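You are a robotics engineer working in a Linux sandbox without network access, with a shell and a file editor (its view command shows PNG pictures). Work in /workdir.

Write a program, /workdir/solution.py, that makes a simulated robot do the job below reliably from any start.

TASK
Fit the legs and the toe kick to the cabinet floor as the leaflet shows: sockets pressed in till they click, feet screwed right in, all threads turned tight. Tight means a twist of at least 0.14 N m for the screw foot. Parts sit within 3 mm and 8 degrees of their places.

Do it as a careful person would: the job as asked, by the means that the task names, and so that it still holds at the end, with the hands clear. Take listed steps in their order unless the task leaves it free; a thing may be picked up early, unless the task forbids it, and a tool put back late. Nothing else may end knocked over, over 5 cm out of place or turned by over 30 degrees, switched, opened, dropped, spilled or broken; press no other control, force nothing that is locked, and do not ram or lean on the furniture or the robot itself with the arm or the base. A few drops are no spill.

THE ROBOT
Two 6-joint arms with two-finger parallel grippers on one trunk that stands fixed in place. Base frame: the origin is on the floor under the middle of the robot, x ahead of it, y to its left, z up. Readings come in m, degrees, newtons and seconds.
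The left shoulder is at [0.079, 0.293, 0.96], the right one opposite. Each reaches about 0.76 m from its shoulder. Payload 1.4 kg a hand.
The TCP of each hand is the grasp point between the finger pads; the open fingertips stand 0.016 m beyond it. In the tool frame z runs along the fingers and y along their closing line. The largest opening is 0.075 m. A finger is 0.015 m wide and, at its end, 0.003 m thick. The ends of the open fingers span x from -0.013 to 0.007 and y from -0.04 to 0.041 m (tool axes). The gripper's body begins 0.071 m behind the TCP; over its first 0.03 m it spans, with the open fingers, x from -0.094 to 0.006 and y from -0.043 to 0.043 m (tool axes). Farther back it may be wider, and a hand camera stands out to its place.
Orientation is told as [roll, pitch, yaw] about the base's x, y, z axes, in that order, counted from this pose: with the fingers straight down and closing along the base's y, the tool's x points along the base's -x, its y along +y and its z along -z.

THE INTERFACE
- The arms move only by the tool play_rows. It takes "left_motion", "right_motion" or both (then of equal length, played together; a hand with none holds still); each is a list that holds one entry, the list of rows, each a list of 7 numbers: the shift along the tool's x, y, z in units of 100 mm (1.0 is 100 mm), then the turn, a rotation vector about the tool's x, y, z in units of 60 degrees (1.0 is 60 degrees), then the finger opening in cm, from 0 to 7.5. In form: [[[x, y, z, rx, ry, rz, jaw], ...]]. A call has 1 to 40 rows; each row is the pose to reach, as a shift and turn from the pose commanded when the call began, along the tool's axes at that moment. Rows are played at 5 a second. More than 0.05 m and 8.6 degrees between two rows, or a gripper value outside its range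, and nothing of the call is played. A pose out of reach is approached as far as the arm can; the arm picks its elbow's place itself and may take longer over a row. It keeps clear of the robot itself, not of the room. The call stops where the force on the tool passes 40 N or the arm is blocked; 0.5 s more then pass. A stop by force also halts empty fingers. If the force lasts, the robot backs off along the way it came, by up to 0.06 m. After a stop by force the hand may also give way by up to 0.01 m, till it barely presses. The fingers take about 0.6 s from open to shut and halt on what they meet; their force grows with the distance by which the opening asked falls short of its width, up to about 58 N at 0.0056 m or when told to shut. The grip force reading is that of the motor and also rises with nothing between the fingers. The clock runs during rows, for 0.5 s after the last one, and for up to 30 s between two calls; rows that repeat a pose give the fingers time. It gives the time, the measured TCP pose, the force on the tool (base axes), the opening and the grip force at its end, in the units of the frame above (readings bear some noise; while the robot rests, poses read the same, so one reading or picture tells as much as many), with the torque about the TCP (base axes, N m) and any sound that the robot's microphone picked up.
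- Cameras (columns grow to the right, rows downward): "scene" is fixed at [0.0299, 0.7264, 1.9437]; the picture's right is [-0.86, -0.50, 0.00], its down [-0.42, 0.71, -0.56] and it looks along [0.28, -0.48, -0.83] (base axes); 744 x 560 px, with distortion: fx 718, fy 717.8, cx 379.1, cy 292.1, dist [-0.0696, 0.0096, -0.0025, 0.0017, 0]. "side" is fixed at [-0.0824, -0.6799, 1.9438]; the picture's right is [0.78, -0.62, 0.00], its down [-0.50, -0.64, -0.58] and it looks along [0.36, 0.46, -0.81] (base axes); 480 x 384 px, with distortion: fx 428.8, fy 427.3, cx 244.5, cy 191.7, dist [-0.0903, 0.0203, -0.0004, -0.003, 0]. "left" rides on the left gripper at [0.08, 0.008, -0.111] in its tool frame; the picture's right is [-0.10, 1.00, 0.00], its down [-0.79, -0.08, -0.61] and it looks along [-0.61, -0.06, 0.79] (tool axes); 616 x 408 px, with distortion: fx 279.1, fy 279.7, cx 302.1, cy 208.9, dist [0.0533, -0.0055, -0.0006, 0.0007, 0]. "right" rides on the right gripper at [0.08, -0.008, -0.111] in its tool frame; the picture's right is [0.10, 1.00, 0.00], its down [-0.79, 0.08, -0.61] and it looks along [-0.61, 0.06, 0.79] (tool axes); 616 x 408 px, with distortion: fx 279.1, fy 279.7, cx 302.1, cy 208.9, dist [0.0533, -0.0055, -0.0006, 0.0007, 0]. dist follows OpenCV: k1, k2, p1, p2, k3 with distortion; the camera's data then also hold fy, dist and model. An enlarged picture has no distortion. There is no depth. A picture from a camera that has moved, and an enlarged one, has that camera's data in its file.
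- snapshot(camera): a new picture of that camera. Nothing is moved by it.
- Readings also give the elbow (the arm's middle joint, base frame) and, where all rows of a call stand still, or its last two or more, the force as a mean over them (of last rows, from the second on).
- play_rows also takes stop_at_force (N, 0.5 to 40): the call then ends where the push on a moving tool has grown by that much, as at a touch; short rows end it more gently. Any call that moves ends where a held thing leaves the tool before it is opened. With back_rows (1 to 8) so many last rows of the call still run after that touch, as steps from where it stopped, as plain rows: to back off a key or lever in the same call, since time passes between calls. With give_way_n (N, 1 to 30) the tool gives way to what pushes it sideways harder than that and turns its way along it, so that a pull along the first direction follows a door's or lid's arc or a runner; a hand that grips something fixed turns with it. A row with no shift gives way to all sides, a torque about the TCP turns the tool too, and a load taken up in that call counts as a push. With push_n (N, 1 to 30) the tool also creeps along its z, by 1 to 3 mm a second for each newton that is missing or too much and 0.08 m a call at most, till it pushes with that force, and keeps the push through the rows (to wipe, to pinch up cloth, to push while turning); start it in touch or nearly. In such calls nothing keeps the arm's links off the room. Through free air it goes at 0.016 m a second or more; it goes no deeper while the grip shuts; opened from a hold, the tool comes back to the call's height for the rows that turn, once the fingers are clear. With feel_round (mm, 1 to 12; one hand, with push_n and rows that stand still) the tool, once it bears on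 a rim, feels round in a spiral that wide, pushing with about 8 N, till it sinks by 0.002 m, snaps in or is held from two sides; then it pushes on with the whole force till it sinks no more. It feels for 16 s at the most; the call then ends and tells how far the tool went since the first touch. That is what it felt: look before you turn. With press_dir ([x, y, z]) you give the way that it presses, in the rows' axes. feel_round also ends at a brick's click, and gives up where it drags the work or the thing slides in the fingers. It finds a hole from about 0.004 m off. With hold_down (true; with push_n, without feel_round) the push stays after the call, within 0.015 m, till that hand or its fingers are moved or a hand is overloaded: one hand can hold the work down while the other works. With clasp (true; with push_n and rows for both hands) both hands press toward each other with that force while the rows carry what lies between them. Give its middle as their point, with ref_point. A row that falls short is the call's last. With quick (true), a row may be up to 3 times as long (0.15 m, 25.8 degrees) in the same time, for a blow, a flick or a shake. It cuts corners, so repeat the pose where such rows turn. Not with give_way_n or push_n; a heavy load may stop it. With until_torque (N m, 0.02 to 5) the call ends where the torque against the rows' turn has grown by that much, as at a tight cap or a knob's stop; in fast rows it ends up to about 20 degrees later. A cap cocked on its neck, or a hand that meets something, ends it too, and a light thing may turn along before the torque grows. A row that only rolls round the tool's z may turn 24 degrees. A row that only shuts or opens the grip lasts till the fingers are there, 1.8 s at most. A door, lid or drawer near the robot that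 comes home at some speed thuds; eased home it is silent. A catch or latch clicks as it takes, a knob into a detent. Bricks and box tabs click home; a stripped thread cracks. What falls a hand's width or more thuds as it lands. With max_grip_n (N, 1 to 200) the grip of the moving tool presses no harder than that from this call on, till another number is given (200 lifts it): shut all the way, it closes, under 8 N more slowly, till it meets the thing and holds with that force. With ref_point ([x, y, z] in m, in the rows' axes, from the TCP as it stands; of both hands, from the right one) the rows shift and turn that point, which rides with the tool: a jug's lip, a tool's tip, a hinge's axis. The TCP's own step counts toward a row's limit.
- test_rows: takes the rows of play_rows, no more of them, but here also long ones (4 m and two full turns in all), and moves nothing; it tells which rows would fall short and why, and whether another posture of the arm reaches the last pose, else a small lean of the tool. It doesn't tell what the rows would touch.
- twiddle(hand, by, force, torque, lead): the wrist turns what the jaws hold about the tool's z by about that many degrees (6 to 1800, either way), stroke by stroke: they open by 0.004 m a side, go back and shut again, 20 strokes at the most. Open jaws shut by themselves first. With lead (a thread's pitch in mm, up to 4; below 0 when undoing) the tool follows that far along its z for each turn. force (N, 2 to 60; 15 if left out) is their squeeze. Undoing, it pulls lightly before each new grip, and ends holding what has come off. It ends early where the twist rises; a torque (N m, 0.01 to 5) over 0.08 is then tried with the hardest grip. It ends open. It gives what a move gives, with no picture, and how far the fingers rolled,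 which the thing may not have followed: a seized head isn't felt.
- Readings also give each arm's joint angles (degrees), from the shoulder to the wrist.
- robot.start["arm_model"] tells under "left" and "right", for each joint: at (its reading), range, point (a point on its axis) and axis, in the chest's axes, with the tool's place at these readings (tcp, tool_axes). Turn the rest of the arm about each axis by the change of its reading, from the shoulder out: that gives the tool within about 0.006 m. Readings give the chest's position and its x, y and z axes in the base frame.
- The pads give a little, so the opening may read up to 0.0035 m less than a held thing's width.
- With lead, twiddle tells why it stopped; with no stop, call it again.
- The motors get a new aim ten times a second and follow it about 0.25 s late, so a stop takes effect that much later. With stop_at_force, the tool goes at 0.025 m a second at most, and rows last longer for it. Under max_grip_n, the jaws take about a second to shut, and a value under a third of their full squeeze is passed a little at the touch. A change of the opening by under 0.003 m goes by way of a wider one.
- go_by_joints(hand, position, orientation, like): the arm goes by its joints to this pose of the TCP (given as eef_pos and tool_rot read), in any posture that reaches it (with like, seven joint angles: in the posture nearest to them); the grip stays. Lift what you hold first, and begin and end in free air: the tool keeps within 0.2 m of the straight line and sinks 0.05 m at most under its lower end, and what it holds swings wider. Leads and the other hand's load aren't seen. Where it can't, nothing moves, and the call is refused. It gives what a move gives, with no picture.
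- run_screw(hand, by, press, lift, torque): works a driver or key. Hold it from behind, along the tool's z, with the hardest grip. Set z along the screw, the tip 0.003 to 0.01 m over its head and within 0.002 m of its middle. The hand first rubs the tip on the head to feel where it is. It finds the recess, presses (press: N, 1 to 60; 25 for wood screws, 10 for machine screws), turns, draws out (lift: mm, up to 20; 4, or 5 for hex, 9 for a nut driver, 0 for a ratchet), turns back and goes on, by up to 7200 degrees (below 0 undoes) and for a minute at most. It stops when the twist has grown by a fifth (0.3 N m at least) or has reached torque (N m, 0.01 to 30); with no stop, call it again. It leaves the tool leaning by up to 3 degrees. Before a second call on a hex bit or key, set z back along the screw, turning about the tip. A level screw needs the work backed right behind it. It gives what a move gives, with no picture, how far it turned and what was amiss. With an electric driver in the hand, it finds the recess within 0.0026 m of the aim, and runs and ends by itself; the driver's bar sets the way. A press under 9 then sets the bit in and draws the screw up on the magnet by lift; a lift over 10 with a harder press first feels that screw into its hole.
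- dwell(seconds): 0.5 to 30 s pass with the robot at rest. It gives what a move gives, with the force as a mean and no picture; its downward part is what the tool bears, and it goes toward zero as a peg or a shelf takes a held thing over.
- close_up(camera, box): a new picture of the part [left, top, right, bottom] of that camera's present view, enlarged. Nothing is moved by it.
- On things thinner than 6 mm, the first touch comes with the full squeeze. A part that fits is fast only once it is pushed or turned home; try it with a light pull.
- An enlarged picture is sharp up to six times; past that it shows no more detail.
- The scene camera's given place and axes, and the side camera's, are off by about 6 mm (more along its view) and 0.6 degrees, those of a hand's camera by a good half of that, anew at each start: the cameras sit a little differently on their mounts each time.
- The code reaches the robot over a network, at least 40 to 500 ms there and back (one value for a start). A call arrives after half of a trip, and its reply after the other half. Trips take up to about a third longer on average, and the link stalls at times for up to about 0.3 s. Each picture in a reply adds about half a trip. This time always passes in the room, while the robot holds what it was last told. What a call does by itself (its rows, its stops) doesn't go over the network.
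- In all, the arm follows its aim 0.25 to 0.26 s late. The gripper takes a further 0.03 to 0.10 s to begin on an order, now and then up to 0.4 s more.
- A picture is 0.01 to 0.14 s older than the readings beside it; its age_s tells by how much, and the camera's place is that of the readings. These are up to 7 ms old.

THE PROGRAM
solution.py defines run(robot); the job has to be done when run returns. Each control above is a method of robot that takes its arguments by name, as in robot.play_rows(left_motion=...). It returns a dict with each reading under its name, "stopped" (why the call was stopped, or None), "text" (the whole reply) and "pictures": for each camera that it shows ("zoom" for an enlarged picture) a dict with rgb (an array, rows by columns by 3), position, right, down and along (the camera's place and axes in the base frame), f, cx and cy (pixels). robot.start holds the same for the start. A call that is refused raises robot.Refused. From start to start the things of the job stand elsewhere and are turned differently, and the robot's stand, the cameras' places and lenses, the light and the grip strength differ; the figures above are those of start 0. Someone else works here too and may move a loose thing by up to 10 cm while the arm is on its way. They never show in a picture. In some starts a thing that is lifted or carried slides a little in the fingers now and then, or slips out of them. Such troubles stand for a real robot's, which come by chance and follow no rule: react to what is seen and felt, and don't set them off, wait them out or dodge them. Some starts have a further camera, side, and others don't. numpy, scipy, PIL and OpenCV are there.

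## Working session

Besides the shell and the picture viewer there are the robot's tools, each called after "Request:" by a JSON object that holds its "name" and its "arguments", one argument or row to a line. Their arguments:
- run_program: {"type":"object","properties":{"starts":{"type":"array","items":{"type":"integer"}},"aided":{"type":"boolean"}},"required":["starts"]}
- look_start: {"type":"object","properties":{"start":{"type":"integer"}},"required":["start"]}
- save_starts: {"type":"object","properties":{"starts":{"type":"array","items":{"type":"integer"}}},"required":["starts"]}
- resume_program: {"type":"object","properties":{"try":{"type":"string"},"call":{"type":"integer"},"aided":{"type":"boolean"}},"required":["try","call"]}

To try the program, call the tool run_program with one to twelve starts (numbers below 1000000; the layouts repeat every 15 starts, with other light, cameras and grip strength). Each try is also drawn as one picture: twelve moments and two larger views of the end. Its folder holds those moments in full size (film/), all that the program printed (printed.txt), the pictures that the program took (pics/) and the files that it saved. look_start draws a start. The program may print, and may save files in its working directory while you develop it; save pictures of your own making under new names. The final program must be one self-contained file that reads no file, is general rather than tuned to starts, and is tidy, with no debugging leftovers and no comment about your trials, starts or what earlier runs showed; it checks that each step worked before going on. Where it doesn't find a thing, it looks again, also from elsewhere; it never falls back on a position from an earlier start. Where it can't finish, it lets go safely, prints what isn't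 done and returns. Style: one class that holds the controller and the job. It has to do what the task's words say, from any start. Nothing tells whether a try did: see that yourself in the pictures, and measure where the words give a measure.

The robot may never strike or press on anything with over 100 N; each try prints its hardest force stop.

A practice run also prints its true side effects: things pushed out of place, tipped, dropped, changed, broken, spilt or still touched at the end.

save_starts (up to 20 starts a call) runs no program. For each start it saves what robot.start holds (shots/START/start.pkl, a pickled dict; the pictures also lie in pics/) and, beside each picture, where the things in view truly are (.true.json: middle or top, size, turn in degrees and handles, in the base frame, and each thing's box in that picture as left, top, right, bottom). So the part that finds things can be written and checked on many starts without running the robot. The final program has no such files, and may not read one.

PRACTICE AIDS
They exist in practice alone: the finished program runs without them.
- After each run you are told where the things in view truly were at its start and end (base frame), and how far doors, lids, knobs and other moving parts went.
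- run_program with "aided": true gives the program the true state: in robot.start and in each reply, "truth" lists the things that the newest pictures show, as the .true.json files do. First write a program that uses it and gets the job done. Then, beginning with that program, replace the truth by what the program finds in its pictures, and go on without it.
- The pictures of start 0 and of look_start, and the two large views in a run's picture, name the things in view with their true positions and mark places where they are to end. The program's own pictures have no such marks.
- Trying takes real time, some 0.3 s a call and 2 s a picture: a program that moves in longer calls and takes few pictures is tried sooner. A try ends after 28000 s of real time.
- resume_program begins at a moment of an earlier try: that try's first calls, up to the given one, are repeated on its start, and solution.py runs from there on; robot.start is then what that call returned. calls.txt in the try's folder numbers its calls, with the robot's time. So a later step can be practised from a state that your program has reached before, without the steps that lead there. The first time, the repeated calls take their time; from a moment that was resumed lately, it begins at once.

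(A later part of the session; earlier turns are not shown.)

```bash
cd /workdir && wc -l src/*.py && cat build.sh
```

```text
   210 src/a_geometry.py
   128 src/b_camera.py
   194 src/c_shapes.py
    66 src/d_parts.py
   164 src/e_search.py
   212 src/f_plan.py
   257 src/j_control.py
   144 src/k_survey.py
   170 src/l_handle.py
   229 src/m_job.py
   190 src/n_kick.py
     4 src/z_run.py
  1968 total
#!/bin/bash
# build.sh [dev file]: joins the sources to solution.py
cd /workdir
if [ -n "$1" ]; then cat src/[a-y]_*.py dev/common.py "$1" > solution.py; else cat src/[a-z]_*.py > solution.py; fi
cat src/[a-y]_*.py > lib.py
python3 -m py_compile solution.py
```

```bash
cd /workdir && cat src/a_geometry.py src/b_camera.py
```

```text
"""Fits the legs and the toe kick to the cabinet floor.

Everything is worked out in the floor's frame: the origin lies on the bench under the middle of the hole
pattern, x points to the floor's back, y to its left and z up. Lengths are in metres, angles in radians.
"""
import itertools
from functools import lru_cache
from types import SimpleNamespace

import cv2
import numpy as np
from scipy import ndimage
from scipy.optimize import least_squares
from scipy.spatial import ConvexHull
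from scipy.spatial.transform import Rotation

MM = 0.001
DEG = np.pi / 180
HANDS = ("left", "right")
BENCH_HEIGHT = 0.74
FLOOR_TOP = 18 * MM
FLOOR_X = (-0.157, 0.123)
FLOOR_Y = (-0.18, 0.18)
LEGS = np.array([(0.075, 0.12), (0.075, -0.12), (-0.075, 0.12), (-0.075, -0.12)])
FRONT_LEGS = (2, 3)
PEGS = np.array([(x, y) for x in (-19 * MM, 19 * MM) for y in (-19 * MM, 19 * MM)])
HOLES = np.array([(*(leg + peg), FLOOR_TOP) for leg in LEGS for peg in PEGS])
UP = np.array([0.0, 0.0, 1.0])
FINGERS_DOWN = np.diag([-1.0, 1.0, -1.0])
OPEN = 75 * MM
STIFFNESS = np.array([80.0, 80.0, 80.0, 10.0, 10.0, 10.0])  # N m per radian that a joint trails its aim


# ---------------------------------------------------------------------------------------------- rigid poses

def rigid(axes=np.eye(3), place=(0.0, 0.0, 0.0)):
    """4 x 4 poses from axes and places; both may be stacks."""
    axes, place = np.asarray(axes, float), np.asarray(place, float)
    pose = np.zeros(np.broadcast_shapes(axes.shape[:-2], place.shape[:-1]) + (4, 4))
    pose[..., :3, :3], pose[..., :3, 3], pose[..., 3, 3] = axes, place, 1.0
    return pose


def shift(x=0.0, y=0.0, z=0.0):
    return rigid(place=(x, y, z))


def about(axis, angle):
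    """Turns about the x (0), y (1) or z (2) axis."""
    angle = np.asarray(angle, float)
    axes = np.zeros(angle.shape + (3, 3))
    i, j = (axis + 1) % 3, (axis + 2) % 3
    axes[..., axis, axis] = 1.0
    axes[..., i, i] = axes[..., j, j] = np.cos(angle)
    axes[..., j, i] = np.sin(angle)
    axes[..., i, j] = -np.sin(angle)
    return axes


def spin(axis, angle):
    return rigid(about(axis, angle))


def level(x, y, z, yaw=0.0):
    return rigid(about(2, yaw), (x, y, z))


def inverse(pose):
    axes = np.swapaxes(pose[..., :3, :3], -1, -2)
    return rigid(axes, -(axes @ pose[..., :3, 3:])[..., 0])


def carry(pose, points):
    return np.asarray(points) @ np.swapaxes(pose[..., :3, :3], -1, -2) + pose[..., None, :3, 3]


def from_twist(twist):
    """The pose with this shift and rotation vector."""
    twist = np.asarray(twist, float)
    return rigid(Rotation.from_rotvec(twist[..., 3:]).as_matrix(), twist[..., :3])


def to_twist(pose):
    return np.concatenate([pose[..., :3, 3], Rotation.from_matrix(pose[..., :3, :3]).as_rotvec()], -1)


def blend(start, end, share):
    """Poses at these shares of the straight way between two poses."""
    return start @ from_twist(np.multiply.outer(share, to_twist(inverse(start) @ end)))


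def heading(pose):
    return np.arctan2(pose[..., 1, 0], pose[..., 0, 0])


def lean(pose):
    return np.arccos(np.clip(pose[..., 2, 2], -1, 1))


def wrap(angle, period=2 * np.pi):
    return (angle + period / 2) % period - period / 2


def unit(vector):
    return vector / np.maximum(np.linalg.norm(vector, axis=-1, keepdims=True), 1e-12)


def apart(a, b):
    """Distance between the origins of two poses."""
    return np.linalg.norm(a[..., :3, 3] - b[..., :3, 3], axis=-1)


def tool_pose(place, yaw=0.0, pitch=0.0):
    """A hand whose fingers close level and lean by pitch towards yaw, with the camera below them."""
    return rigid(about(2, yaw) @ about(1, -np.asarray(pitch)) @ FINGERS_DOWN, place)


# ----------------------------------------------------------------------------------------------- kinematics
# Joints: swivel, shoulder, elbow, wrist pitch, wrist bend, roll.

def arm_links(model, chest):
    """Link lengths and joint limits out of the robot's own description of an arm."""
    point, axis = np.array(model["point"]) + chest, np.array(model["axis"])
    at, limits = np.radians(model["at"]), np.radians(model["range"])
    outward = np.cross(axis[1], UP)
    upper, fore = point[3] - point[1], point[4] - point[3]
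    wrist = point[5] - axis[5] * (axis[5] @ (point[5] - point[4]))
    swivel = np.abs(limits[0]).min()
    return SimpleNamespace(
        base=np.array([*point[0, :2], point[1, 2]]), shoulder=outward @ (point[1] - point[0]),
        upper=np.linalg.norm(upper), fore=np.linalg.norm(fore), wrist=np.linalg.norm(wrist - point[4]),
        crank=np.arctan2(outward @ fore, fore[2]) - at[1] - at[3],
        tcp=np.array(model["tool_axes"]) @ (np.array(model["tcp"]) + chest - wrist),
        limits=np.array([(-swivel, swivel), limits[1], limits[3], limits[4], limits[5] - np.pi / 2, limits[6]]))


def arm_points(links, joints):
    """Places of the elbow, the wrist's pitch axis and the wrist's centre."""
    swivel, shoulder, elbow, pitch = np.moveaxis(joints, -1, 0)[:4]
    out, up, points = links.shoulder, 0.0, []
    for length, angle in ((links.upper, shoulder), (links.fore, shoulder + elbow + links.crank),
                          (links.wrist, shoulder + elbow + pitch)):
        out, up = out + length * np.sin(angle), up + length * np.cos(angle)
        points.append(links.base + np.stack([out * np.cos(swivel), out * np.sin(swivel), up], -1))
    return points


def forward(links, joints):
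    axes = (about(2, joints[..., 0]) @ about(1, joints[..., 1:4].sum(-1))
            @ about(0, joints[..., 4]) @ about(2, joints[..., 5]))
    return rigid(axes, arm_points(links, joints)[2] + axes @ links.tcp)


def backward(links, pose):
    """Joints for a pose, elbow up, and the length by which the arm could still stretch."""
    wrist = pose[..., :3, 3] - pose[..., :3, :3] @ links.tcp - links.base
    swivel = np.arctan2(wrist[..., 1], wrist[..., 0])
    axes = about(2, -swivel) @ pose[..., :3, :3]
    slope = np.arctan2(axes[..., 0, 2], axes[..., 2, 2]) % (2 * np.pi)
    out = np.hypot(wrist[..., 0], wrist[..., 1]) - links.shoulder - links.wrist * np.sin(slope)
    up = wrist[..., 2] - links.wrist * np.cos(slope)
    span = np.hypot(out, up)
    fold = np.arccos(np.clip((span ** 2 - links.upper ** 2 - links.fore ** 2) / (2 * links.upper * links.fore), -1, 1))
    shoulder = np.arctan2(out, up) - np.arctan2(links.fore * np.sin(fold), links.upper + links.fore * np.cos(fold))
    elbow = fold - links.crank
    joints = np.stack([swivel, shoulder, elbow, slope - shoulder - elbow, -np.arcsin(np.clip(axes[..., 1, 2], -1, 1)),
                       np.arctan2(axes[..., 1, 0], axes[..., 1, 1])], -1)
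    return joints, links.upper + links.fore - span


def jacobian(links, joints):
    """Shift and turn of the TCP, in the base's axes, per radian of each joint."""
    step = 1e-5
    here, moved = forward(links, joints), forward(links, joints + step * np.eye(6))
    turn = Rotation.from_matrix(moved[:, :3, :3] @ here[:3, :3].T).as_rotvec()
    return np.hstack([moved[:, :3, 3] - here[:3, 3], turn]).T / step


# What the readings don't tell is held in one vector of errors per arm.
ZEROS, SAG, PLAY, STAND, MOUNT = slice(0, 6), slice(6, 12), slice(12, 18), slice(18, 24), slice(24, 30)
ERROR_SPREAD = np.r_[np.array([0.5, 0.7, 0.7, 4, 3, 4]) * DEG, np.array([0.01, 0.4, 0.4, 0.5, 0.4, 0.01]) * DEG,
                     [0.1 * DEG] * 6, [25 * MM] * 3, [1 * DEG] * 3, [2.5 * MM] * 3, [0.3 * DEG] * 3]


def joint_errors(errors, joints, play=0.0):
    """How far the links stand from what the motors read."""
    shoulder, fore, slope = (joints[..., 1:n].sum(-1) for n in (2, 3, 4))
    none, hand = np.zeros_like(slope), np.sin(slope) * np.cos(joints[..., 4])
    load = np.stack([none, np.sin(shoulder) + 0.7 * np.sin(fore) + 0.2 * hand - 1, np.sin(fore) + 0.3 * hand - 1,
                     hand, np.sin(joints[..., 4]) * np.cos(slope), none], -1)
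    return errors[ZEROS] + errors[SAG] * load + errors[PLAY] * play


def true_stand(arm, errors):
    """From the robot's base frame to the floor's frame, as this arm sees it."""
    return arm.stand @ rigid(place=arm.links.base) @ from_twist(errors[STAND]) @ rigid(place=-arm.links.base)


def true_pose(arm, joints, play=0.0, errors=None):
    errors = arm.errors if errors is None else errors
    return true_stand(arm, errors) @ forward(arm.links, joints + joint_errors(errors, joints, play))


def joints_for(arm, pose):
    """Motor angles that truly put the TCP at a pose, and how much room (radians) the tightest joint has left."""
    links, stretch = backward(arm.links, inverse(true_stand(arm, arm.errors)) @ pose)
    joints = links - joint_errors(arm.errors, links)
    room = np.minimum(joints - arm.links.limits[:, 0], arm.links.limits[:, 1] - joints).min(-1)
    fold = np.minimum(joints[..., 2], links[..., 2]) + arm.links.crank
    return joints, np.minimum(room, np.where(stretch > 0, (fold - 8 * DEG) / 2, stretch * 10 - 4 * DEG))


# -------------------------------------------------------------------------------------------------- pictures

def make_view(picture):
    """A picture with its lens; pose is the camera's as the robot gives it, until it is corrected."""
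    axes = np.array([picture[name] for name in ("right", "down", "along")], float).T
    left, _, right = np.linalg.svd(axes)
    return SimpleNamespace(
        rgb=np.asarray(picture["rgb"]), pose=rigid(left @ right, picture["position"]),
        focal=np.array([picture["f"], picture.get("fy", picture["f"])], float),
        centre=np.array([picture["cx"], picture["cy"]], float),
        dist=np.array(picture["dist"] if picture.get("dist") is not None else np.zeros(5), float),
        size=np.array(picture["rgb"].shape[1::-1]), hand=None, screens=[], blurs={})


def project(view, points, pose=None):
    """Pixels of points; those behind the camera or beyond the lens's reach land far outside the picture."""
    pose = view.pose if pose is None else pose
    local = (points - pose[:3, 3]) @ pose[:3, :3]
    depth = np.maximum(local[..., 2], 1e-4)
    x, y = local[..., 0] / depth, local[..., 1] / depth
    if view.dist.any():
        k1, k2, p1, p2, k3 = view.dist
        r2 = np.minimum(x * x + y * y, 2.5)
        gain = 1 + r2 * (k1 + r2 * (k2 + r2 * k3))
        x, y = x * gain + 2 * p1 * x * y + p2 * (r2 + 2 * x * x), y * gain + p1 * (r2 + 2 * y * y) + 2 * p2 * x * y
    return np.clip(np.stack([x, y], -1) * view.focal + view.centre, -1e4, 1e4)


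def in_picture(view, pixels, border=2):
    return ((pixels >= border) & (pixels < view.size - 1 - border)).all(-1)


def rays(view, pixels):
    """Directions of pixels in the camera's own axes."""
    lens = np.array([[view.focal[0], 0, view.centre[0]], [0, view.focal[1], view.centre[1]], [0, 0, 1]])
    flat = cv2.undistortPoints(np.asarray(pixels, float).reshape(-1, 1, 2), lens, view.dist)[:, 0]
    return np.c_[flat, np.ones(len(flat))]


def on_plane(pose, directions, height):
    directions = directions @ pose[:3, :3].T
    return pose[:3, 3] + directions * ((height - pose[2, 3]) / np.minimum(directions[:, 2], -1e-6))[:, None]


def sample(image, pixels):
    pixels = np.asarray(pixels, np.float32)
    return cv2.remap(image, pixels[..., 0], pixels[..., 1], cv2.INTER_LINEAR, borderMode=cv2.BORDER_REPLICATE)


def dark_spots(view, width):
    """Centres of small dark ovals on a light ground, up to about width pixels across."""
    grey = view.rgb.astype(np.float32).mean(2)
    size = 2 * int(0.7 * width) + 3
    ground = cv2.morphologyEx(cv2.GaussianBlur(grey, (0, 0), 0.7), cv2.MORPH_CLOSE, np.ones((size, size), np.uint8))
    dark = (ground - grey) / (ground + 1)
    labels, _ = ndimage.label((dark > 0.27) & (ground > 0.3 * np.percentile(grey, 98)))
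    spots = []
    for number, box in enumerate(ndimage.find_objects(labels), 1):
        spot = labels[box] == number
        if max(spot.shape) > 1.3 * width + 2 or spot.sum() < max(3, 0.5 * spot.size, 0.015 * width ** 2):
            continue
        box = tuple(slice(max(side.start - 2, 0), side.stop + 2) for side in box)
        weight = np.clip(dark[box] - 0.1, 0, 0.35)
        rim = np.r_[weight[0], weight[-1], weight[:, 0], weight[:, -1]]
        if rim.max() < 0.12:
            row, column = ndimage.center_of_mass(weight)
            spots.append((box[1].start + column, box[0].start + row))
    return np.array(spots).reshape(-1, 2)


def match_pattern(points):
    """The level pose of the hole pattern among points, with its back facing away from the robot, or None."""
    best, best_score = None, 5.5
    gaps = points[None, :, :2] - points[:, None, :2]
    for first, second in zip(*np.nonzero(np.abs(np.linalg.norm(gaps, axis=2) - 38 * MM) < 3 * MM)):
        for turn, hole in itertools.product((0, np.pi / 2), HOLES):
            pose = level(*points[first, :2], 0, np.arctan2(*gaps[first, second, ::-1]) + turn) @ shift(*-hole[:2])
            for reach in (15 * MM, 7 * MM):
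                distance = np.linalg.norm(carry(pose, HOLES)[:, None, :2] - points[None, :, :2], axis=2)
                near = distance.min(1) < reach
                if near.sum() < 6:
                    break
                model, seen = HOLES[near, :2] @ [1, 1j], points[distance.argmin(1)[near], :2] @ [1, 1j]
                yaw = np.angle(np.vdot(model - model.mean(), seen - seen.mean()))
                middle = seen.mean() - np.exp(1j * yaw) * model.mean()
                pose = level(middle.real, middle.imag, 0, yaw)
            else:
                score = np.clip(1.2 - distance.min(1) / (10 * MM), 0, 1).sum()
                if score > best_score and len(set(np.nonzero(near)[0] // 4)) > 2:
                    best, best_score = pose, score
    if best is not None and best[:2, 0] @ best[:2, 3] < 0:
        best = best @ spin(2, np.pi)
    return best


def pose_from_holes(view, spots, guess, spread, reach):
    """The camera's pose from the holes that lie within reach (pixels) of where a guess puts them.

    Gives the pose, its covariance in the camera's axes and the number of holes, or None.
    """
    pose, fit = guess, None
    for reach in (reach, max(reach / 3, 1.5), 1.2):
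        distance = np.linalg.norm(project(view, HOLES, pose)[:, None] - spots[None], axis=2)
        near = distance.min(1, initial=np.inf) < reach
        if near.sum() < 4:
            return None
        holes, pixels = HOLES[near], spots[distance.argmin(1)[near]]
        fit = least_squares(lambda twist: np.r_[(project(view, holes, guess @ from_twist(twist)) - pixels).ravel() / 0.15,
                                                twist / spread], np.zeros(6), loss="soft_l1", x_scale=spread)
        pose = guess @ from_twist(fit.x)
    return SimpleNamespace(pose=pose, covariance=np.linalg.inv(fit.jac.T @ fit.jac), count=len(holes))


def search_holes(view, spots, tcp):
    """Like pose_from_holes for a hand's camera whose pose may still be off by several degrees about the TCP."""
    directions, guesses = rays(view, spots), []
    for turn in itertools.product(np.arange(-9, 10, 3) * DEG, repeat=3):
        guess = tcp @ from_twist(np.r_[0, 0, 0, turn]) @ inverse(tcp) @ view.pose
        offsets = (HOLES[None, :, :2] - on_plane(guess, directions, FLOOR_TOP)[:, None, :2]).reshape(-1, 2)
        offsets = offsets[np.linalg.norm(offsets, axis=1) < 45 * MM]
        if len(offsets):
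            votes = np.clip(1 - np.linalg.norm(offsets[:, None] - offsets[None], axis=2) / (8 * MM), 0, 1).sum(1)
            guesses.append((votes.max(), shift(*offsets[votes.argmax()]) @ guess))
    guesses.sort(key=lambda entry: -entry[0])
    fits = [pose_from_holes(view, spots, guess, np.r_[[0.03] * 3, [0.1] * 3], 8) for _, guess in guesses[:6]]
    return max((fit for fit in fits if fit and fit.count >= 8), key=lambda fit: fit.count, default=None)
```

```bash
cd /workdir && cat src/c_shapes.py src/d_parts.py src/e_search.py
```

```text
# ----------------------------------------------------------------------------------------------------- shapes
# A shape is a set of convex prisms with points along their edges. Sizes here are in millimetres.

def box(x, y):
    return np.array([(x[0], y[0]), (x[1], y[0]), (x[1], y[1]), (x[0], y[1])], float)


def square(side):
    return box((-side / 2, side / 2), (-side / 2, side / 2))


def disc(diameter, sides=36):
    angles = np.arange(sides) * 2 * np.pi / sides
    return diameter / 2 * np.c_[np.cos(angles), np.sin(angles)]


def prism(outline, low, high, pose=np.eye(4), solid=True, spacing=2.5):
    """A prism over an anticlockwise outline; one that is not solid is a hole or a line, and shows its top alone."""
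    sides = np.roll(outline, -1, 0) - outline
    tangents = np.c_[unit(sides), np.zeros(len(sides))]
    normals = np.cross(tangents, UP)
    edges = []
    for corner, side, tangent, normal, before in zip(outline, sides, tangents, normals, np.roll(normals, 1, 0)):
        runs = [(np.r_[corner, high], np.r_[side, 0], UP, normal if solid else UP, True)]
        if solid:
            runs += [(np.r_[corner, low], np.r_[side, 0], -UP, normal, True),
                     (np.r_[corner, low], UP * (high - low), before, normal, before @ normal < 0.9)]
        for start, run, first, second, sharp in runs:
            count = max(1, int(np.linalg.norm(run) / spacing + 0.3))
            edges += [np.r_[(start + run * (n + 0.5) / count) * MM, unit(run), first, second, sharp] for n in range(count)]
    edges = np.array(edges)
    corners = carry(pose, np.array([(*corner, z) for corner in outline for z in (low, high)]) * MM)
    return SimpleNamespace(
        edges=np.hstack([carry(pose, edges[:, :3]), *(edges[:, n:n + 3] @ pose[:3, :3].T for n in (3, 6, 9)), edges[:, 12:]]),
        solids=[convex(corners)] if solid else [], corners=corners)


def convex(corners):
    """A convex body: its planes, and a ball round it."""
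    middle = corners.mean(0)
    return SimpleNamespace(planes=np.unique(ConvexHull(corners).equations.round(7), axis=0), corners=corners,
                           middle=middle, radius=np.linalg.norm(corners - middle, axis=1).max())


def joined(*prisms):
    return SimpleNamespace(edges=np.vstack([one.edges for one in prisms]),
                           solids=[solid for one in prisms for solid in one.solids],
                           corners=np.vstack([one.corners for one in prisms]))


def hidden(points, eye, solids, pose=np.eye(4), margin=0.0):
    """Which points these solids, grown by a margin, hide from the eye."""
    points, eye = carry(inverse(pose), points), carry(inverse(pose), [eye])[0]
    ways = unit(points - eye)
    covered = np.zeros(len(points), bool)
    for solid in solids:
        near = np.linalg.norm(np.cross(ways, solid.middle - eye), axis=1) < solid.radius + 2 * margin
        near = np.nonzero(near & ~covered)[0]
        outside = solid.planes[:, :3] @ eye + solid.planes[:, 3] - margin
        slope = (points[near] - eye) @ solid.planes[:, :3].T
        share = -outside / np.where(np.abs(slope) < 1e-9, 1e-9, slope)
        enter = np.where(slope <= -1e-9, share, 0).max(1, initial=0)
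        covered[near] = enter < np.where(slope > -1e-9, share, 1).min(1, initial=1)
    return covered


def visible_edges(view, shape, pose, screens=()):
    """The rows of a shape's edges that a view shows, past the screens: pairs of a shape and its pose."""
    points, eye = shape.edges[:, :3], carry(inverse(pose), [view.pose[:3, 3]])[0]
    towards = unit(eye - points)
    first, second = (np.sum(towards * shape.edges[:, n:n + 3], 1) > 0 for n in (6, 9))
    rows = np.nonzero(np.where(shape.edges[:, 12] > 0, first | second, first != second))[0]
    rows = rows[in_picture(view, project(view, carry(pose, points[rows])), 4)]
    rows = rows[~hidden(points[rows] + towards[rows] * 0.4 * MM, eye, shape.solids)]
    for screen, screen_pose in (*view.screens, *screens):
        lifted = carry(pose, points[rows] + towards[rows] * 1.5 * MM)
        rows = rows[~hidden(lifted, view.pose[:3, 3], screen.solids, screen_pose, 0.7 * MM)]
    return rows


def smoothed(view, level_number):
    """The picture at a contrast that shows dark things too, blurred by 2 ** level_number * 0.7 pixels."""
    if level_number not in view.blurs:
        toned = (view.rgb / np.float32(np.percentile(view.rgb[::4, ::4], 80) + 10) + np.float32(0.04)) ** np.float32(0.6)
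        view.blurs[level_number] = cv2.GaussianBlur(toned.astype(np.float32), (0, 0), 0.7 * 2 ** level_number)
    return view.blurs[level_number]


def edge_profiles(view, shape, pose, reach, screens=(), steps=12):
    """How much of an edge the picture shows across each visible edge point, within reach (metres) either way.

    Gives the rows, the profiles, the shift across each edge per twist of the shape, and the profiles' step, in metres.
    """
    rows = visible_edges(view, shape, pose, screens)
    points, tangents = shape.edges[rows, :3], shape.edges[rows, 3:6]
    pixels = project(view, carry(pose, points))
    slopes = np.stack([project(view, carry(pose, points + 1e-5 * axis)) - pixels for axis in np.eye(3)], -1) / 1e-5
    along = (slopes @ tangents[..., None])[..., 0]
    scale = view.focal[0] / np.linalg.norm(carry(pose, [shape.corners.mean(0)])[0] - view.pose[:3, 3])
    keep = np.linalg.norm(along, axis=1) > 0.25 * scale
    if not keep.any():
        return None
    rows, points, pixels, slopes, along = rows[keep], points[keep], pixels[keep], slopes[keep], unit(along[keep])
    across = along[:, ::-1] * [1, -1]
    step = max(reach * scale / steps, 0.5)
    image = smoothed(view, int(np.clip(np.log2(step * 1.3), 0, 4)))
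    line = pixels[:, None] + np.arange(-steps - 1, steps + 2)[:, None] * step * across[:, None]
    wide = np.clip(scale * 0.7 * MM, 1, 5) * along[:, None]
    colours = [sample(image, line + n * wide) for n in (-1, 0, 1)]
    change = sum(colours) / 3
    change = np.linalg.norm(change[:, 2:] - change[:, :-2], axis=2) / min(step, 1.0)
    crossing = np.linalg.norm(colours[2] - colours[0], axis=2)[:, 1:-1] / max(1.0, np.linalg.norm(wide[0]) / step / 2)
    moves = (across[:, None] @ slopes)[:, 0] / scale
    return SimpleNamespace(rows=rows, change=change, clean=change / (change + 0.7 * crossing + 0.05),
                           moves=np.c_[moves, np.cross(points, moves)], step=step / scale, pixel=1 / scale)


def edge_peaks(profile, count=3):
    """Offsets (metres) and weights of the clearest edges in each profile."""
    change = profile.change
    left, middle, right = change[:, :-2], change[:, 1:-1], change[:, 2:]
    weights = np.where((middle > left) & (middle >= right), profile.clean[:, 1:-1] ** 2, 0)
    weights *= (middle / ndimage.maximum_filter1d(change + 1e-6, 7, axis=1)[:, 1:-1]) ** 2
    offsets = np.arange(middle.shape[1]) - middle.shape[1] // 2 + (left - right) / np.minimum(2 * (left - 2 * middle + right), -1e-9)
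    best = np.argsort(-weights, axis=1)[:, :count]
    weights = np.take_along_axis(weights, best, 1)
    return np.where(weights > 0, np.take_along_axis(offsets, best, 1), 0) * profile.step, weights


def edge_evidence(views, shape, pose, reach, screens):
    """The edge profiles of several views as one, with their peaks; None where too little of the shape shows."""
    profiles = [profile for profile in (edge_profiles(view, shape, pose, reach, screens) for view in views) if profile]
    if sum(len(profile.rows) for profile in profiles) < 8:
        return None
    offsets, weights = (np.vstack(column) for column in zip(*map(edge_peaks, profiles)))
    steps, pixels = (np.concatenate([np.full(len(profile.rows), getattr(profile, name)) for profile in profiles])
                     for name in ("step", "pixel"))
    return SimpleNamespace(moves=np.vstack([profile.moves for profile in profiles]), offsets=offsets, weights=weights,
                           steps=steps, pixels=pixels, clean=np.vstack([profile.clean for profile in profiles]))


def likely_states(evidence, root, count):
    """The best few of many random states (twists in units of their spread), by the edges that they would lie on."""
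    tries = np.vstack([np.zeros(6), np.random.default_rng(0).uniform(-2.3, 2.3, (1500, 6))])
    tries *= np.where(np.linalg.norm(evidence.moves @ root, axis=0) > 0.3 * np.linalg.norm(evidence.steps), 1, 0)
    tries[::2] *= 0.5
    marks = np.pad(ndimage.gaussian_filter1d(evidence.clean ** 2, 0.8, axis=1), ((0, 0), (1, 1)))
    shifts = tries @ (evidence.moves @ root).T / evidence.steps
    places = np.clip(np.rint(shifts).astype(int) + marks.shape[1] // 2, 0, marks.shape[1] - 1)
    merit, best = marks[np.arange(len(marks)), places].mean(1) - 0.002 * (tries ** 2).sum(1), []
    for _ in range(count):
        best.append(merit.argmax())
        merit[((shifts - shifts[best[-1]]) ** 2).mean(1) < 4] = -np.inf
    return tries[list(dict.fromkeys(best))]


def refine_shape(views, shape, guess, root, state, reach, screens):
    """Draws a shape's edges onto the nearest ones in the views, with a shrinking reach."""
    for last in (False, False, True):
        evidence = edge_evidence(views, shape, guess @ from_twist(root @ state), 1.5 * MM if last else reach, screens)
        if evidence is None:
            return None
        moves, change = evidence.moves @ root, np.zeros(6)
        for width in (2.5, 2.0, 1.5, 1.2, 1.0):
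            sigma = width * np.hypot(evidence.steps, 0.15 * MM)
            misses = evidence.offsets - (moves @ change)[:, None]
            belief = evidence.weights * np.exp(-0.5 * (misses / sigma[:, None]) ** 2)
            belief /= belief.sum(1, keepdims=True) + 0.08
            doubt = np.linalg.inv(moves.T @ (moves * (belief.sum(1) / (3 * sigma) ** 2)[:, None]) + np.eye(6))
            change = change + doubt @ (moves.T @ ((belief * misses).sum(1) / (3 * sigma) ** 2) - state - change)
        state, reach = state + change, max(reach / 2, 2 * MM)
    misses = (evidence.offsets - (moves @ change)[:, None]) / np.hypot(0.7 * evidence.pixels, 0.35 * MM)[:, None]
    found = (np.clip(evidence.weights / 0.3, 0, 1) * np.exp(-0.5 * misses ** 2)).max(1)
    return SimpleNamespace(pose=guess @ from_twist(root @ state), covariance=root @ doubt @ root.T, score=found.mean(),
                           count=len(found), merit=found.mean() - 0.002 * state @ state)


def fit_shape(views, shape, guess, spread, screens=(), starts=4):
    """The pose of a shape whose edges lie best on those in the views, or None where too little of it shows.

    spread tells how far the guess may be off: six deviations in its own axes, or the root of a covariance.
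    The result's score is the share of the visible edge points that were found.
    """
    root = np.diag(spread) if np.ndim(spread) == 1 else spread
    swings = root[:3] + np.cross(root[3:].T, shape.corners[:, None]).swapaxes(1, 2)
    reach = max(2.4 * np.linalg.norm(swings, axis=2).max(), 2 * MM)
    evidence = edge_evidence(views, shape, guess, reach, screens)
    if evidence is None:
        return None
    fits = [refine_shape(views, shape, guess, root, state, max(reach / 3, 2 * MM), screens)
            for state in likely_states(evidence, root, starts)]
    return max(filter(None, fits), key=lambda fit: fit.merit, default=None)


def finger_shape():
    """One finger in the tool's axes, with its pad in the plane y = 0."""
    rings = [(16, -10, 4, 3), (-5, -16, 6, 8), (-35, -35, 7, 20), (-55, -50, 8, 29), (-71, -100, 8, 29)]
    corners = [np.array([(x, y, z) for x in (near, far) for y in (0, thick)]) * MM for z, near, far, thick in rings]
    return SimpleNamespace(solids=[convex(np.vstack(pair)) for pair in zip(corners, corners[1:])])


FINGER = finger_shape()


def finger_screens(tcp, gap):
    return [(FINGER, tcp @ shift(y=gap / 2)), (FINGER, tcp @ shift(y=-gap / 2) @ np.diag([1.0, -1.0, 1.0, 1.0]))]


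# Each part's origin is the middle of its lowest face as it is fitted; the clip's tab points along -x.
SOCKET = joined(prism(square(53.2), 10, 13.5), prism(square(39.5), 13.5, 37), prism(square(19.8), 14, 37, solid=False),
                *(prism(disc(7, 12) + peg / MM, 0, 10) for peg in PEGS))
TUBE = joined(prism(disc(34), 20, 91), prism(disc(26.8), 20, 91, solid=False), prism(square(17.6), 0, 20, spacing=1.5))
FOOT = joined(prism(disc(54.2), 26.5, 41.3), prism(disc(23.8, 24), 0, 26.5),
              prism(disc(45.3), 41, 42, solid=False), prism(disc(40.8), 41, 42, solid=False))
CLIP = joined(prism(disc(42.5), 0, 18), prism(disc(35.4), 0, 18, solid=False), prism(box((-34.3, -20.5), (-4, 4)), 0, 18),
              prism(np.array([(-10.7, 0), (10.7, 0), (10.7, 12), (6, 18), (-6, 18), (-10.7, 12)]), -37.1, -34.3,
                    spin(2, np.pi / 2) @ spin(0, np.pi / 2)))
# The toe kick's origin is the middle of its back's lower edge; its channels face +x.
KICK = joined(prism(box((-16, 0), (-180, 180)), 0, 100, spacing=6),
              *(prism(box((0, 7), sorted((y + side * 5.8, y + side * 15.2))), 11.5, 58, spacing=4)
                for y in (-120, 120) for side in (-1, 1)))
STAND_SHAPE = joined(prism(box((-38, 22), (-92, 92)), -6, 0, spacing=20),
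                     *(prism(box((-28, 12), (y - 14, y + 14)), 0, 20, spacing=20) for y in (-70, 70)))
POCKETS = np.array([(x, y, 6 * MM) for x in (-45 * MM, 45 * MM) for y in (-45 * MM, 45 * MM)])
HOLDER = joined(prism(square(160), 0, 24, spacing=6), *(prism(disc(27, 16) + pocket[:2] / MM, 6, 24, solid=False) for pocket in POCKETS))
LEG_HOLES = joined(*(prism(disc(8, 12) + peg / MM, 17, 18, solid=False) for peg in PEGS))
FLOOR = joined(prism(box(np.divide(FLOOR_X, MM), np.divide(FLOOR_Y, MM)), 0, FLOOR_TOP / MM, spacing=8))
LEAFLET = joined(prism(box((0, 3), (-210, 210)), 3, 300, spin(1, 30 * DEG), spacing=12))
LEAFLET_ROOM = joined(prism(np.array([(0, 0), (200, 0), (152, 263)]), -213, 213, spin(0, np.pi / 2), spacing=600))
# The bench, with the room that is left to the equipment beside the job.
BENCH = joined(prism(square(3000), -50, 0, spacing=3000), prism(box((80, 600), (500, 1000)), 0, 55, spacing=3000))


def make_kind(name, shape, count, colour, turns, tilts, middle, **lengths):
    """A kind of thing: how many there are, under how many turns it looks alike (0 if round), the tilts (degrees) at
    which it can rest and the height of its middle. The fingers take it at the height grip, where it has its width.
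    It first meets its leg at the height entry, and goes down to seat."""
    return SimpleNamespace(name=name, shape=shape, count=count, colour=colour, turns=turns, tilts=tilts, middle=middle * MM,
                           large=np.ptp(shape.corners[:, 1]) > 0.1, **{key: value * MM for key, value in lengths.items()})


KINDS = {kind.name: kind for kind in (
    make_kind("floor", FLOOR, 1, None, 1, (0,), 9),
    make_kind("holder", HOLDER, 2, None, 4, (0,), 12),
    make_kind("toe kick", KICK, 1, "grey", 1, (0,), 50, width=16, grip=83),
    make_kind("socket", SOCKET, 4, "grey", 4, (0, 106, 180), 22, width=39.5, grip=29, entry=18, seat=9),
    make_kind("tube", TUBE, 4, "grey", 4, (0, 90, 180), 55, width=34, grip=67, entry=46, seat=24.5),
    make_kind("clip", CLIP, 2, "orange", 1, (0,), 9, width=42.5, grip=14, entry=115.5, seat=46),
    make_kind("foot", FOOT, 4, "grey", 0, (0, 60, 90, 180), 32, width=54.2, grip=35, entry=115.5, seat=111))}
LEG_PARTS = ("socket", "tube", "clip", "foot")
THREAD_PITCH = 5 * MM
FOOT_HOME = 96 * MM
CLIP_SLACK = 3 * DEG  # how far a clip's tab may point aside
TIGHT = 0.33  # N m, well over the twist that counts as tight
KICK_WEIGHT = 4.0  # N
KICK_GAP = 55 * MM
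KICK_HOME = shift(-112.5 * MM, 0, FLOOR_TOP)
KICK_READY = shift(-134 * MM, 0, FLOOR_TOP)  # where the toe kick is stood before it is hung


# ---------------------------------------------------------------------------------------------------- search

BENCH_AREA = (-0.26, 0.42, -0.62, 0.62)
TILE = np.array(list(itertools.product((-0.23, 0.38), (-0.24, 0.24), (0.03,))))  # a third of the bench
LOOKOUTS = ((0.25, 0.1), (0.2, 0.36), (-0.08, 0.35), (0.0, 0.0), (0.25, -0.1), (0.2, -0.36), (-0.08, -0.35))
FOUND, LIKELY, SURE, CERTAIN = 0.45, 0.6, 0.7, 0.76  # scores of fits


def resting(kind, tilt):
    """The pose of a thing that rests at this tilt (degrees) on the plane z = 0, with its middle over the origin."""
    pose = spin(1, tilt * DEG) @ shift(z=-kind.middle)
    return shift(z=-carry(pose, kind.shape.corners)[:, 2].min()) @ pose


def middle_of(thing):
    return carry(thing.pose, [(0, 0, thing.kind.middle)])[0]


def ground_height(places, grounds):
    """Height of the bench, or of the floor or holder that lies at these places."""
    heights = np.zeros(len(places))
    for shape, pose in grounds:
        local, low, high = carry(inverse(pose), places)[:, :2], shape.corners.min(0), shape.corners.max(0)
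        heights[((local > low[:2]) & (local < high[:2])).all(1)] = high[2]
    return heights


def resting_spread(pose, sideways, height, turn, roll, tilt=0.4 * DEG):
    """How far a resting thing may be from a guess, as the root of a covariance in its own axes."""
    root = np.zeros((6, 6))
    root[:3, :3] = pose[:3, :3].T * (sideways, sideways, height)
    if abs(pose[2, 2]) > 0.95:
        root[3:, 3:] = np.diag([tilt, tilt, max(turn, roll)])
    else:
        root[3:, 3:] = np.c_[pose[2, :3] * turn, unit(np.cross(pose[2, :3], UP)) * 2 * DEG, UP * max(roll, DEG)]
    return root


def held_spread(load, scale):
    """How far a thing in the hand may be from a guess: it slides and pivots between the pads, and a tube may be turned."""
    hand = inverse(load.grip)
    axes = hand[:3, :3]
    root = np.block([[axes, np.cross(hand[:3, 3], axes.T).T], [0 * axes, axes]])
    root = root * scale * np.r_[np.array([2.2, 1, 2.2]) * MM, np.array([1, 2.5, 1]) * DEG]
    return np.linalg.cholesky(root @ root.T + np.diag([0, 0, 0, 0, 0, (8 * DEG * scale * (load.kind.name == "tube")) ** 2]))


def coarse_view(view, place, scale):
    """A view shrunk to about scale pixels a metre at a place, with its colours and edges of eight directions marked."""
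    share = min(1.0, scale * np.linalg.norm(place - view.pose[:3, 3]) / view.focal[0])
    rgb = cv2.resize(view.rgb, None, fx=share, fy=share, interpolation=cv2.INTER_AREA)
    small = SimpleNamespace(**{**vars(view), "rgb": rgb, "focal": view.focal * share, "blurs": {},
                               "centre": (view.centre + 0.5) * share - 0.5, "size": np.array(rgb.shape[1::-1])})
    slopes = [cv2.Sobel(smoothed(small, 0), cv2.CV_32F, *order, scale=0.25) for order in ((1, 0), (0, 1))]
    change = [np.linalg.norm(slopes[0] * float(np.cos(angle)) + slopes[1] * float(np.sin(angle)), axis=2)
              for angle in np.arange(8) * np.pi / 8]
    small.edges = np.stack([cv2.dilate((change[n] / (change[n] + 1.2 * change[n - 4] + 0.06)) ** 2, np.ones((3, 3), np.uint8))
                            for n in range(8)])
    red, green, blue = np.moveaxis(cv2.blur(rgb, (3, 3)) + np.float32(6), 2, 0)
    white = max(np.percentile(green, 97), 170)
    small.colours = {"grey": (red < 1.35 * blue) & (green < 0.8 * white), "orange": red > 1.5 * green, None: red > 0}
    return small


@lru_cache(4000)
def outline(name, direction):
    """Some edge points and tangents of a kind of thing as seen from a direction, and points on its face."""
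    kind = KINDS[name]
    eye, points = np.array(direction, float), kind.shape.edges[:, :3]
    first, second = (kind.shape.edges[:, n:n + 3] @ eye > 0 for n in (6, 9))
    rows = np.nonzero(np.where(kind.shape.edges[:, 12] > 0, first | second, first != second))[0]
    rows = rows[~hidden(points[rows] + unit(eye) * 0.5 * MM, eye, kind.shape.solids)]
    rows = rows[np.linspace(0, len(rows) - 1, min(len(rows), 80)).astype(int)]
    return points[rows], kind.shape.edges[rows, 3:6], 0.85 * points[rows[::6]] + (0, 0, 0.15 * kind.middle)


def rough_matches(small, kind, pose, places):
    """How well a thing, turned as in pose, would match the edges and colours of a coarse view at each place."""
    near = rigid(place=places.mean(0)) @ pose
    points, tangents, face = outline(kind.name, tuple(np.rint(4 * unit(carry(inverse(near), [small.pose[:3, 3]])[0]))))
    along = project(small, carry(near, points + MM * tangents)) - project(small, carry(near, points))
    bins = np.rint(np.arctan2(along[:, 0], -along[:, 1]) / (np.pi / 8)).astype(int) % 8
    pixels = project(small, carry(pose, np.vstack([points, face])) + places[:, None])
    columns, rows = np.moveaxis(np.clip(np.rint(pixels), 0, small.size - 1).astype(int), -1, 0)
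    edges = small.edges[bins, rows[:, :len(points)], columns[:, :len(points)]]
    colour = small.colours[kind.colour][rows[:, len(points):], columns[:, len(points):]].mean(1)
    return np.where(in_picture(small, pixels[:, :len(points)]), edges, 0.2).mean(1) * np.minimum(0.5 + colour, 1)


def search_places(small, kind, area, grounds, step):
    """Places in an area at which a coarse view shows the kind's colour, in groups of near ones."""
    places = np.mgrid[area[0]:area[1]:step, area[2]:area[3]:step, 0:1].reshape(3, -1).T
    places[:, 2] = ground_height(places, grounds)
    places = np.vstack([places, *(carry(pose, POCKETS) for shape, pose in grounds if shape is HOLDER)])
    pixels = project(small, places + UP * kind.middle)
    keep = in_picture(small, pixels) & (places[:, :2] > area[::2]).all(1) & (places[:, :2] < area[1::2]).all(1)
    colour = ndimage.uniform_filter(small.colours[kind.colour].astype(np.float32), 25)
    places = places[keep][colour[tuple(pixels[keep, ::-1].astype(int).T)] > (0.2 if kind.colour == "orange" else 0.55)]
    cells = np.floor((places[:, :2] - area[::2]) / (18 * step)) @ (1, 100)
    return [places[cells == cell] for cell in np.unique(cells)]


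def shows_enough(fit, kind, share=1.0):
    return fit.count > 0.17 * share * min(len(kind.shape.edges), 600)


def search_view(view, kind, tilts, area, grounds, known, count):
    """The best fits of a kind of thing, resting at one of these tilts, in an area of a view; not on known things."""
    step = 7 * MM if kind.large else 3.5 * MM
    centre = on_plane(view.pose, np.array([UP]), 0.0)[0]
    small = coarse_view(view, np.r_[np.clip(centre[:2], area[::2], area[1::2]), 0], 2.2 / step)
    rough = []
    for places in search_places(small, kind, area, grounds, step):
        places = places[~overlaps(kind, places + UP * kind.middle, known)]
        for tilt in tilts if len(places) else ():
            span = 360 if tilt % 180 else 360 / kind.turns if kind.turns else 1
            yaws = np.arange(-30, 31, 3) if kind.large and kind.turns == 1 else np.arange(0, span, 6 if kind.large else 15)
            for yaw in yaws:
                pose = spin(2, yaw * DEG) @ resting(kind, tilt)
                marks = rough_matches(small, kind, pose, places)
                rough += [(marks[n], places[n], pose) for n in np.argsort(-marks)[:6] if marks[n] > 0.32]
    rough.sort(key=lambda entry: -entry[0])
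    screens, tried, fits = [(thing.kind.shape, thing.pose) for thing in known], [], []
    for mark, place, pose in rough[:1500]:
        rivals = [other for other_place, other in tried if np.linalg.norm(other_place - place) < 7 * step]
        if len(rivals) < 2 and all(np.abs(other[:3, 2] - pose[:3, 2]).max() > 0.5 for other in rivals):
            tried.append((place, pose))
            spread = resting_spread(pose, step * 0.7, 2 * MM, (2 if kind.large else 6) * DEG, 20 * DEG * (kind.name == "tube"))
            fit = fit_shape([view], kind.shape, rigid(place=place) @ pose, spread, screens, 2)
            if fit and shows_enough(fit, kind):
                fit.kind, fit.rough = kind, mark
                fits.append(fit)
        if len(tried) >= count:
            break
    return sorted(fits, key=lambda fit: -fit.merit)


def overlaps(kind, middles, things):
    """Which middles of a kind of thing lie too near one of these things for both to be there."""
    if kind.name == "holder":
        return np.array([any(thing.kind is kind and np.linalg.norm(middle_of(thing) - middle) < 0.15 for thing in things)
                         for middle in middles], bool)
    return distances(middles, [(thing.kind.shape, thing.pose) for thing in things if thing.kind.name != "holder"]) < 12 * MM


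def distances(points, bodies, reach=30 * MM):
    """How far each point is from the nearest of some bodies (pairs of a shape and its pose), up to reach."""
    flat = points.reshape(-1, 3)
    nearest = np.full(len(flat), reach)
    if len(flat):
        low, high = flat.min(0), flat.max(0)
        for shape, pose in bodies:
            corners = carry(pose, shape.corners)
            start, end = corners.min(0) - reach, corners.max(0) + reach
            if (start > high).any() or (end < low).any():
                continue
            near = np.nonzero(flat[:, 2] < end[2])[0]
            near = near[((flat[near] > start) & (flat[near] < end)).all(1)]
            local = carry(inverse(pose), flat[near])
            for solid in shape.solids:
                nearest[near] = np.minimum(nearest[near], (local @ solid.planes[:, :3].T + solid.planes[:, 3]).max(1, initial=-1))
    return nearest.reshape(points.shape[:-1])
```

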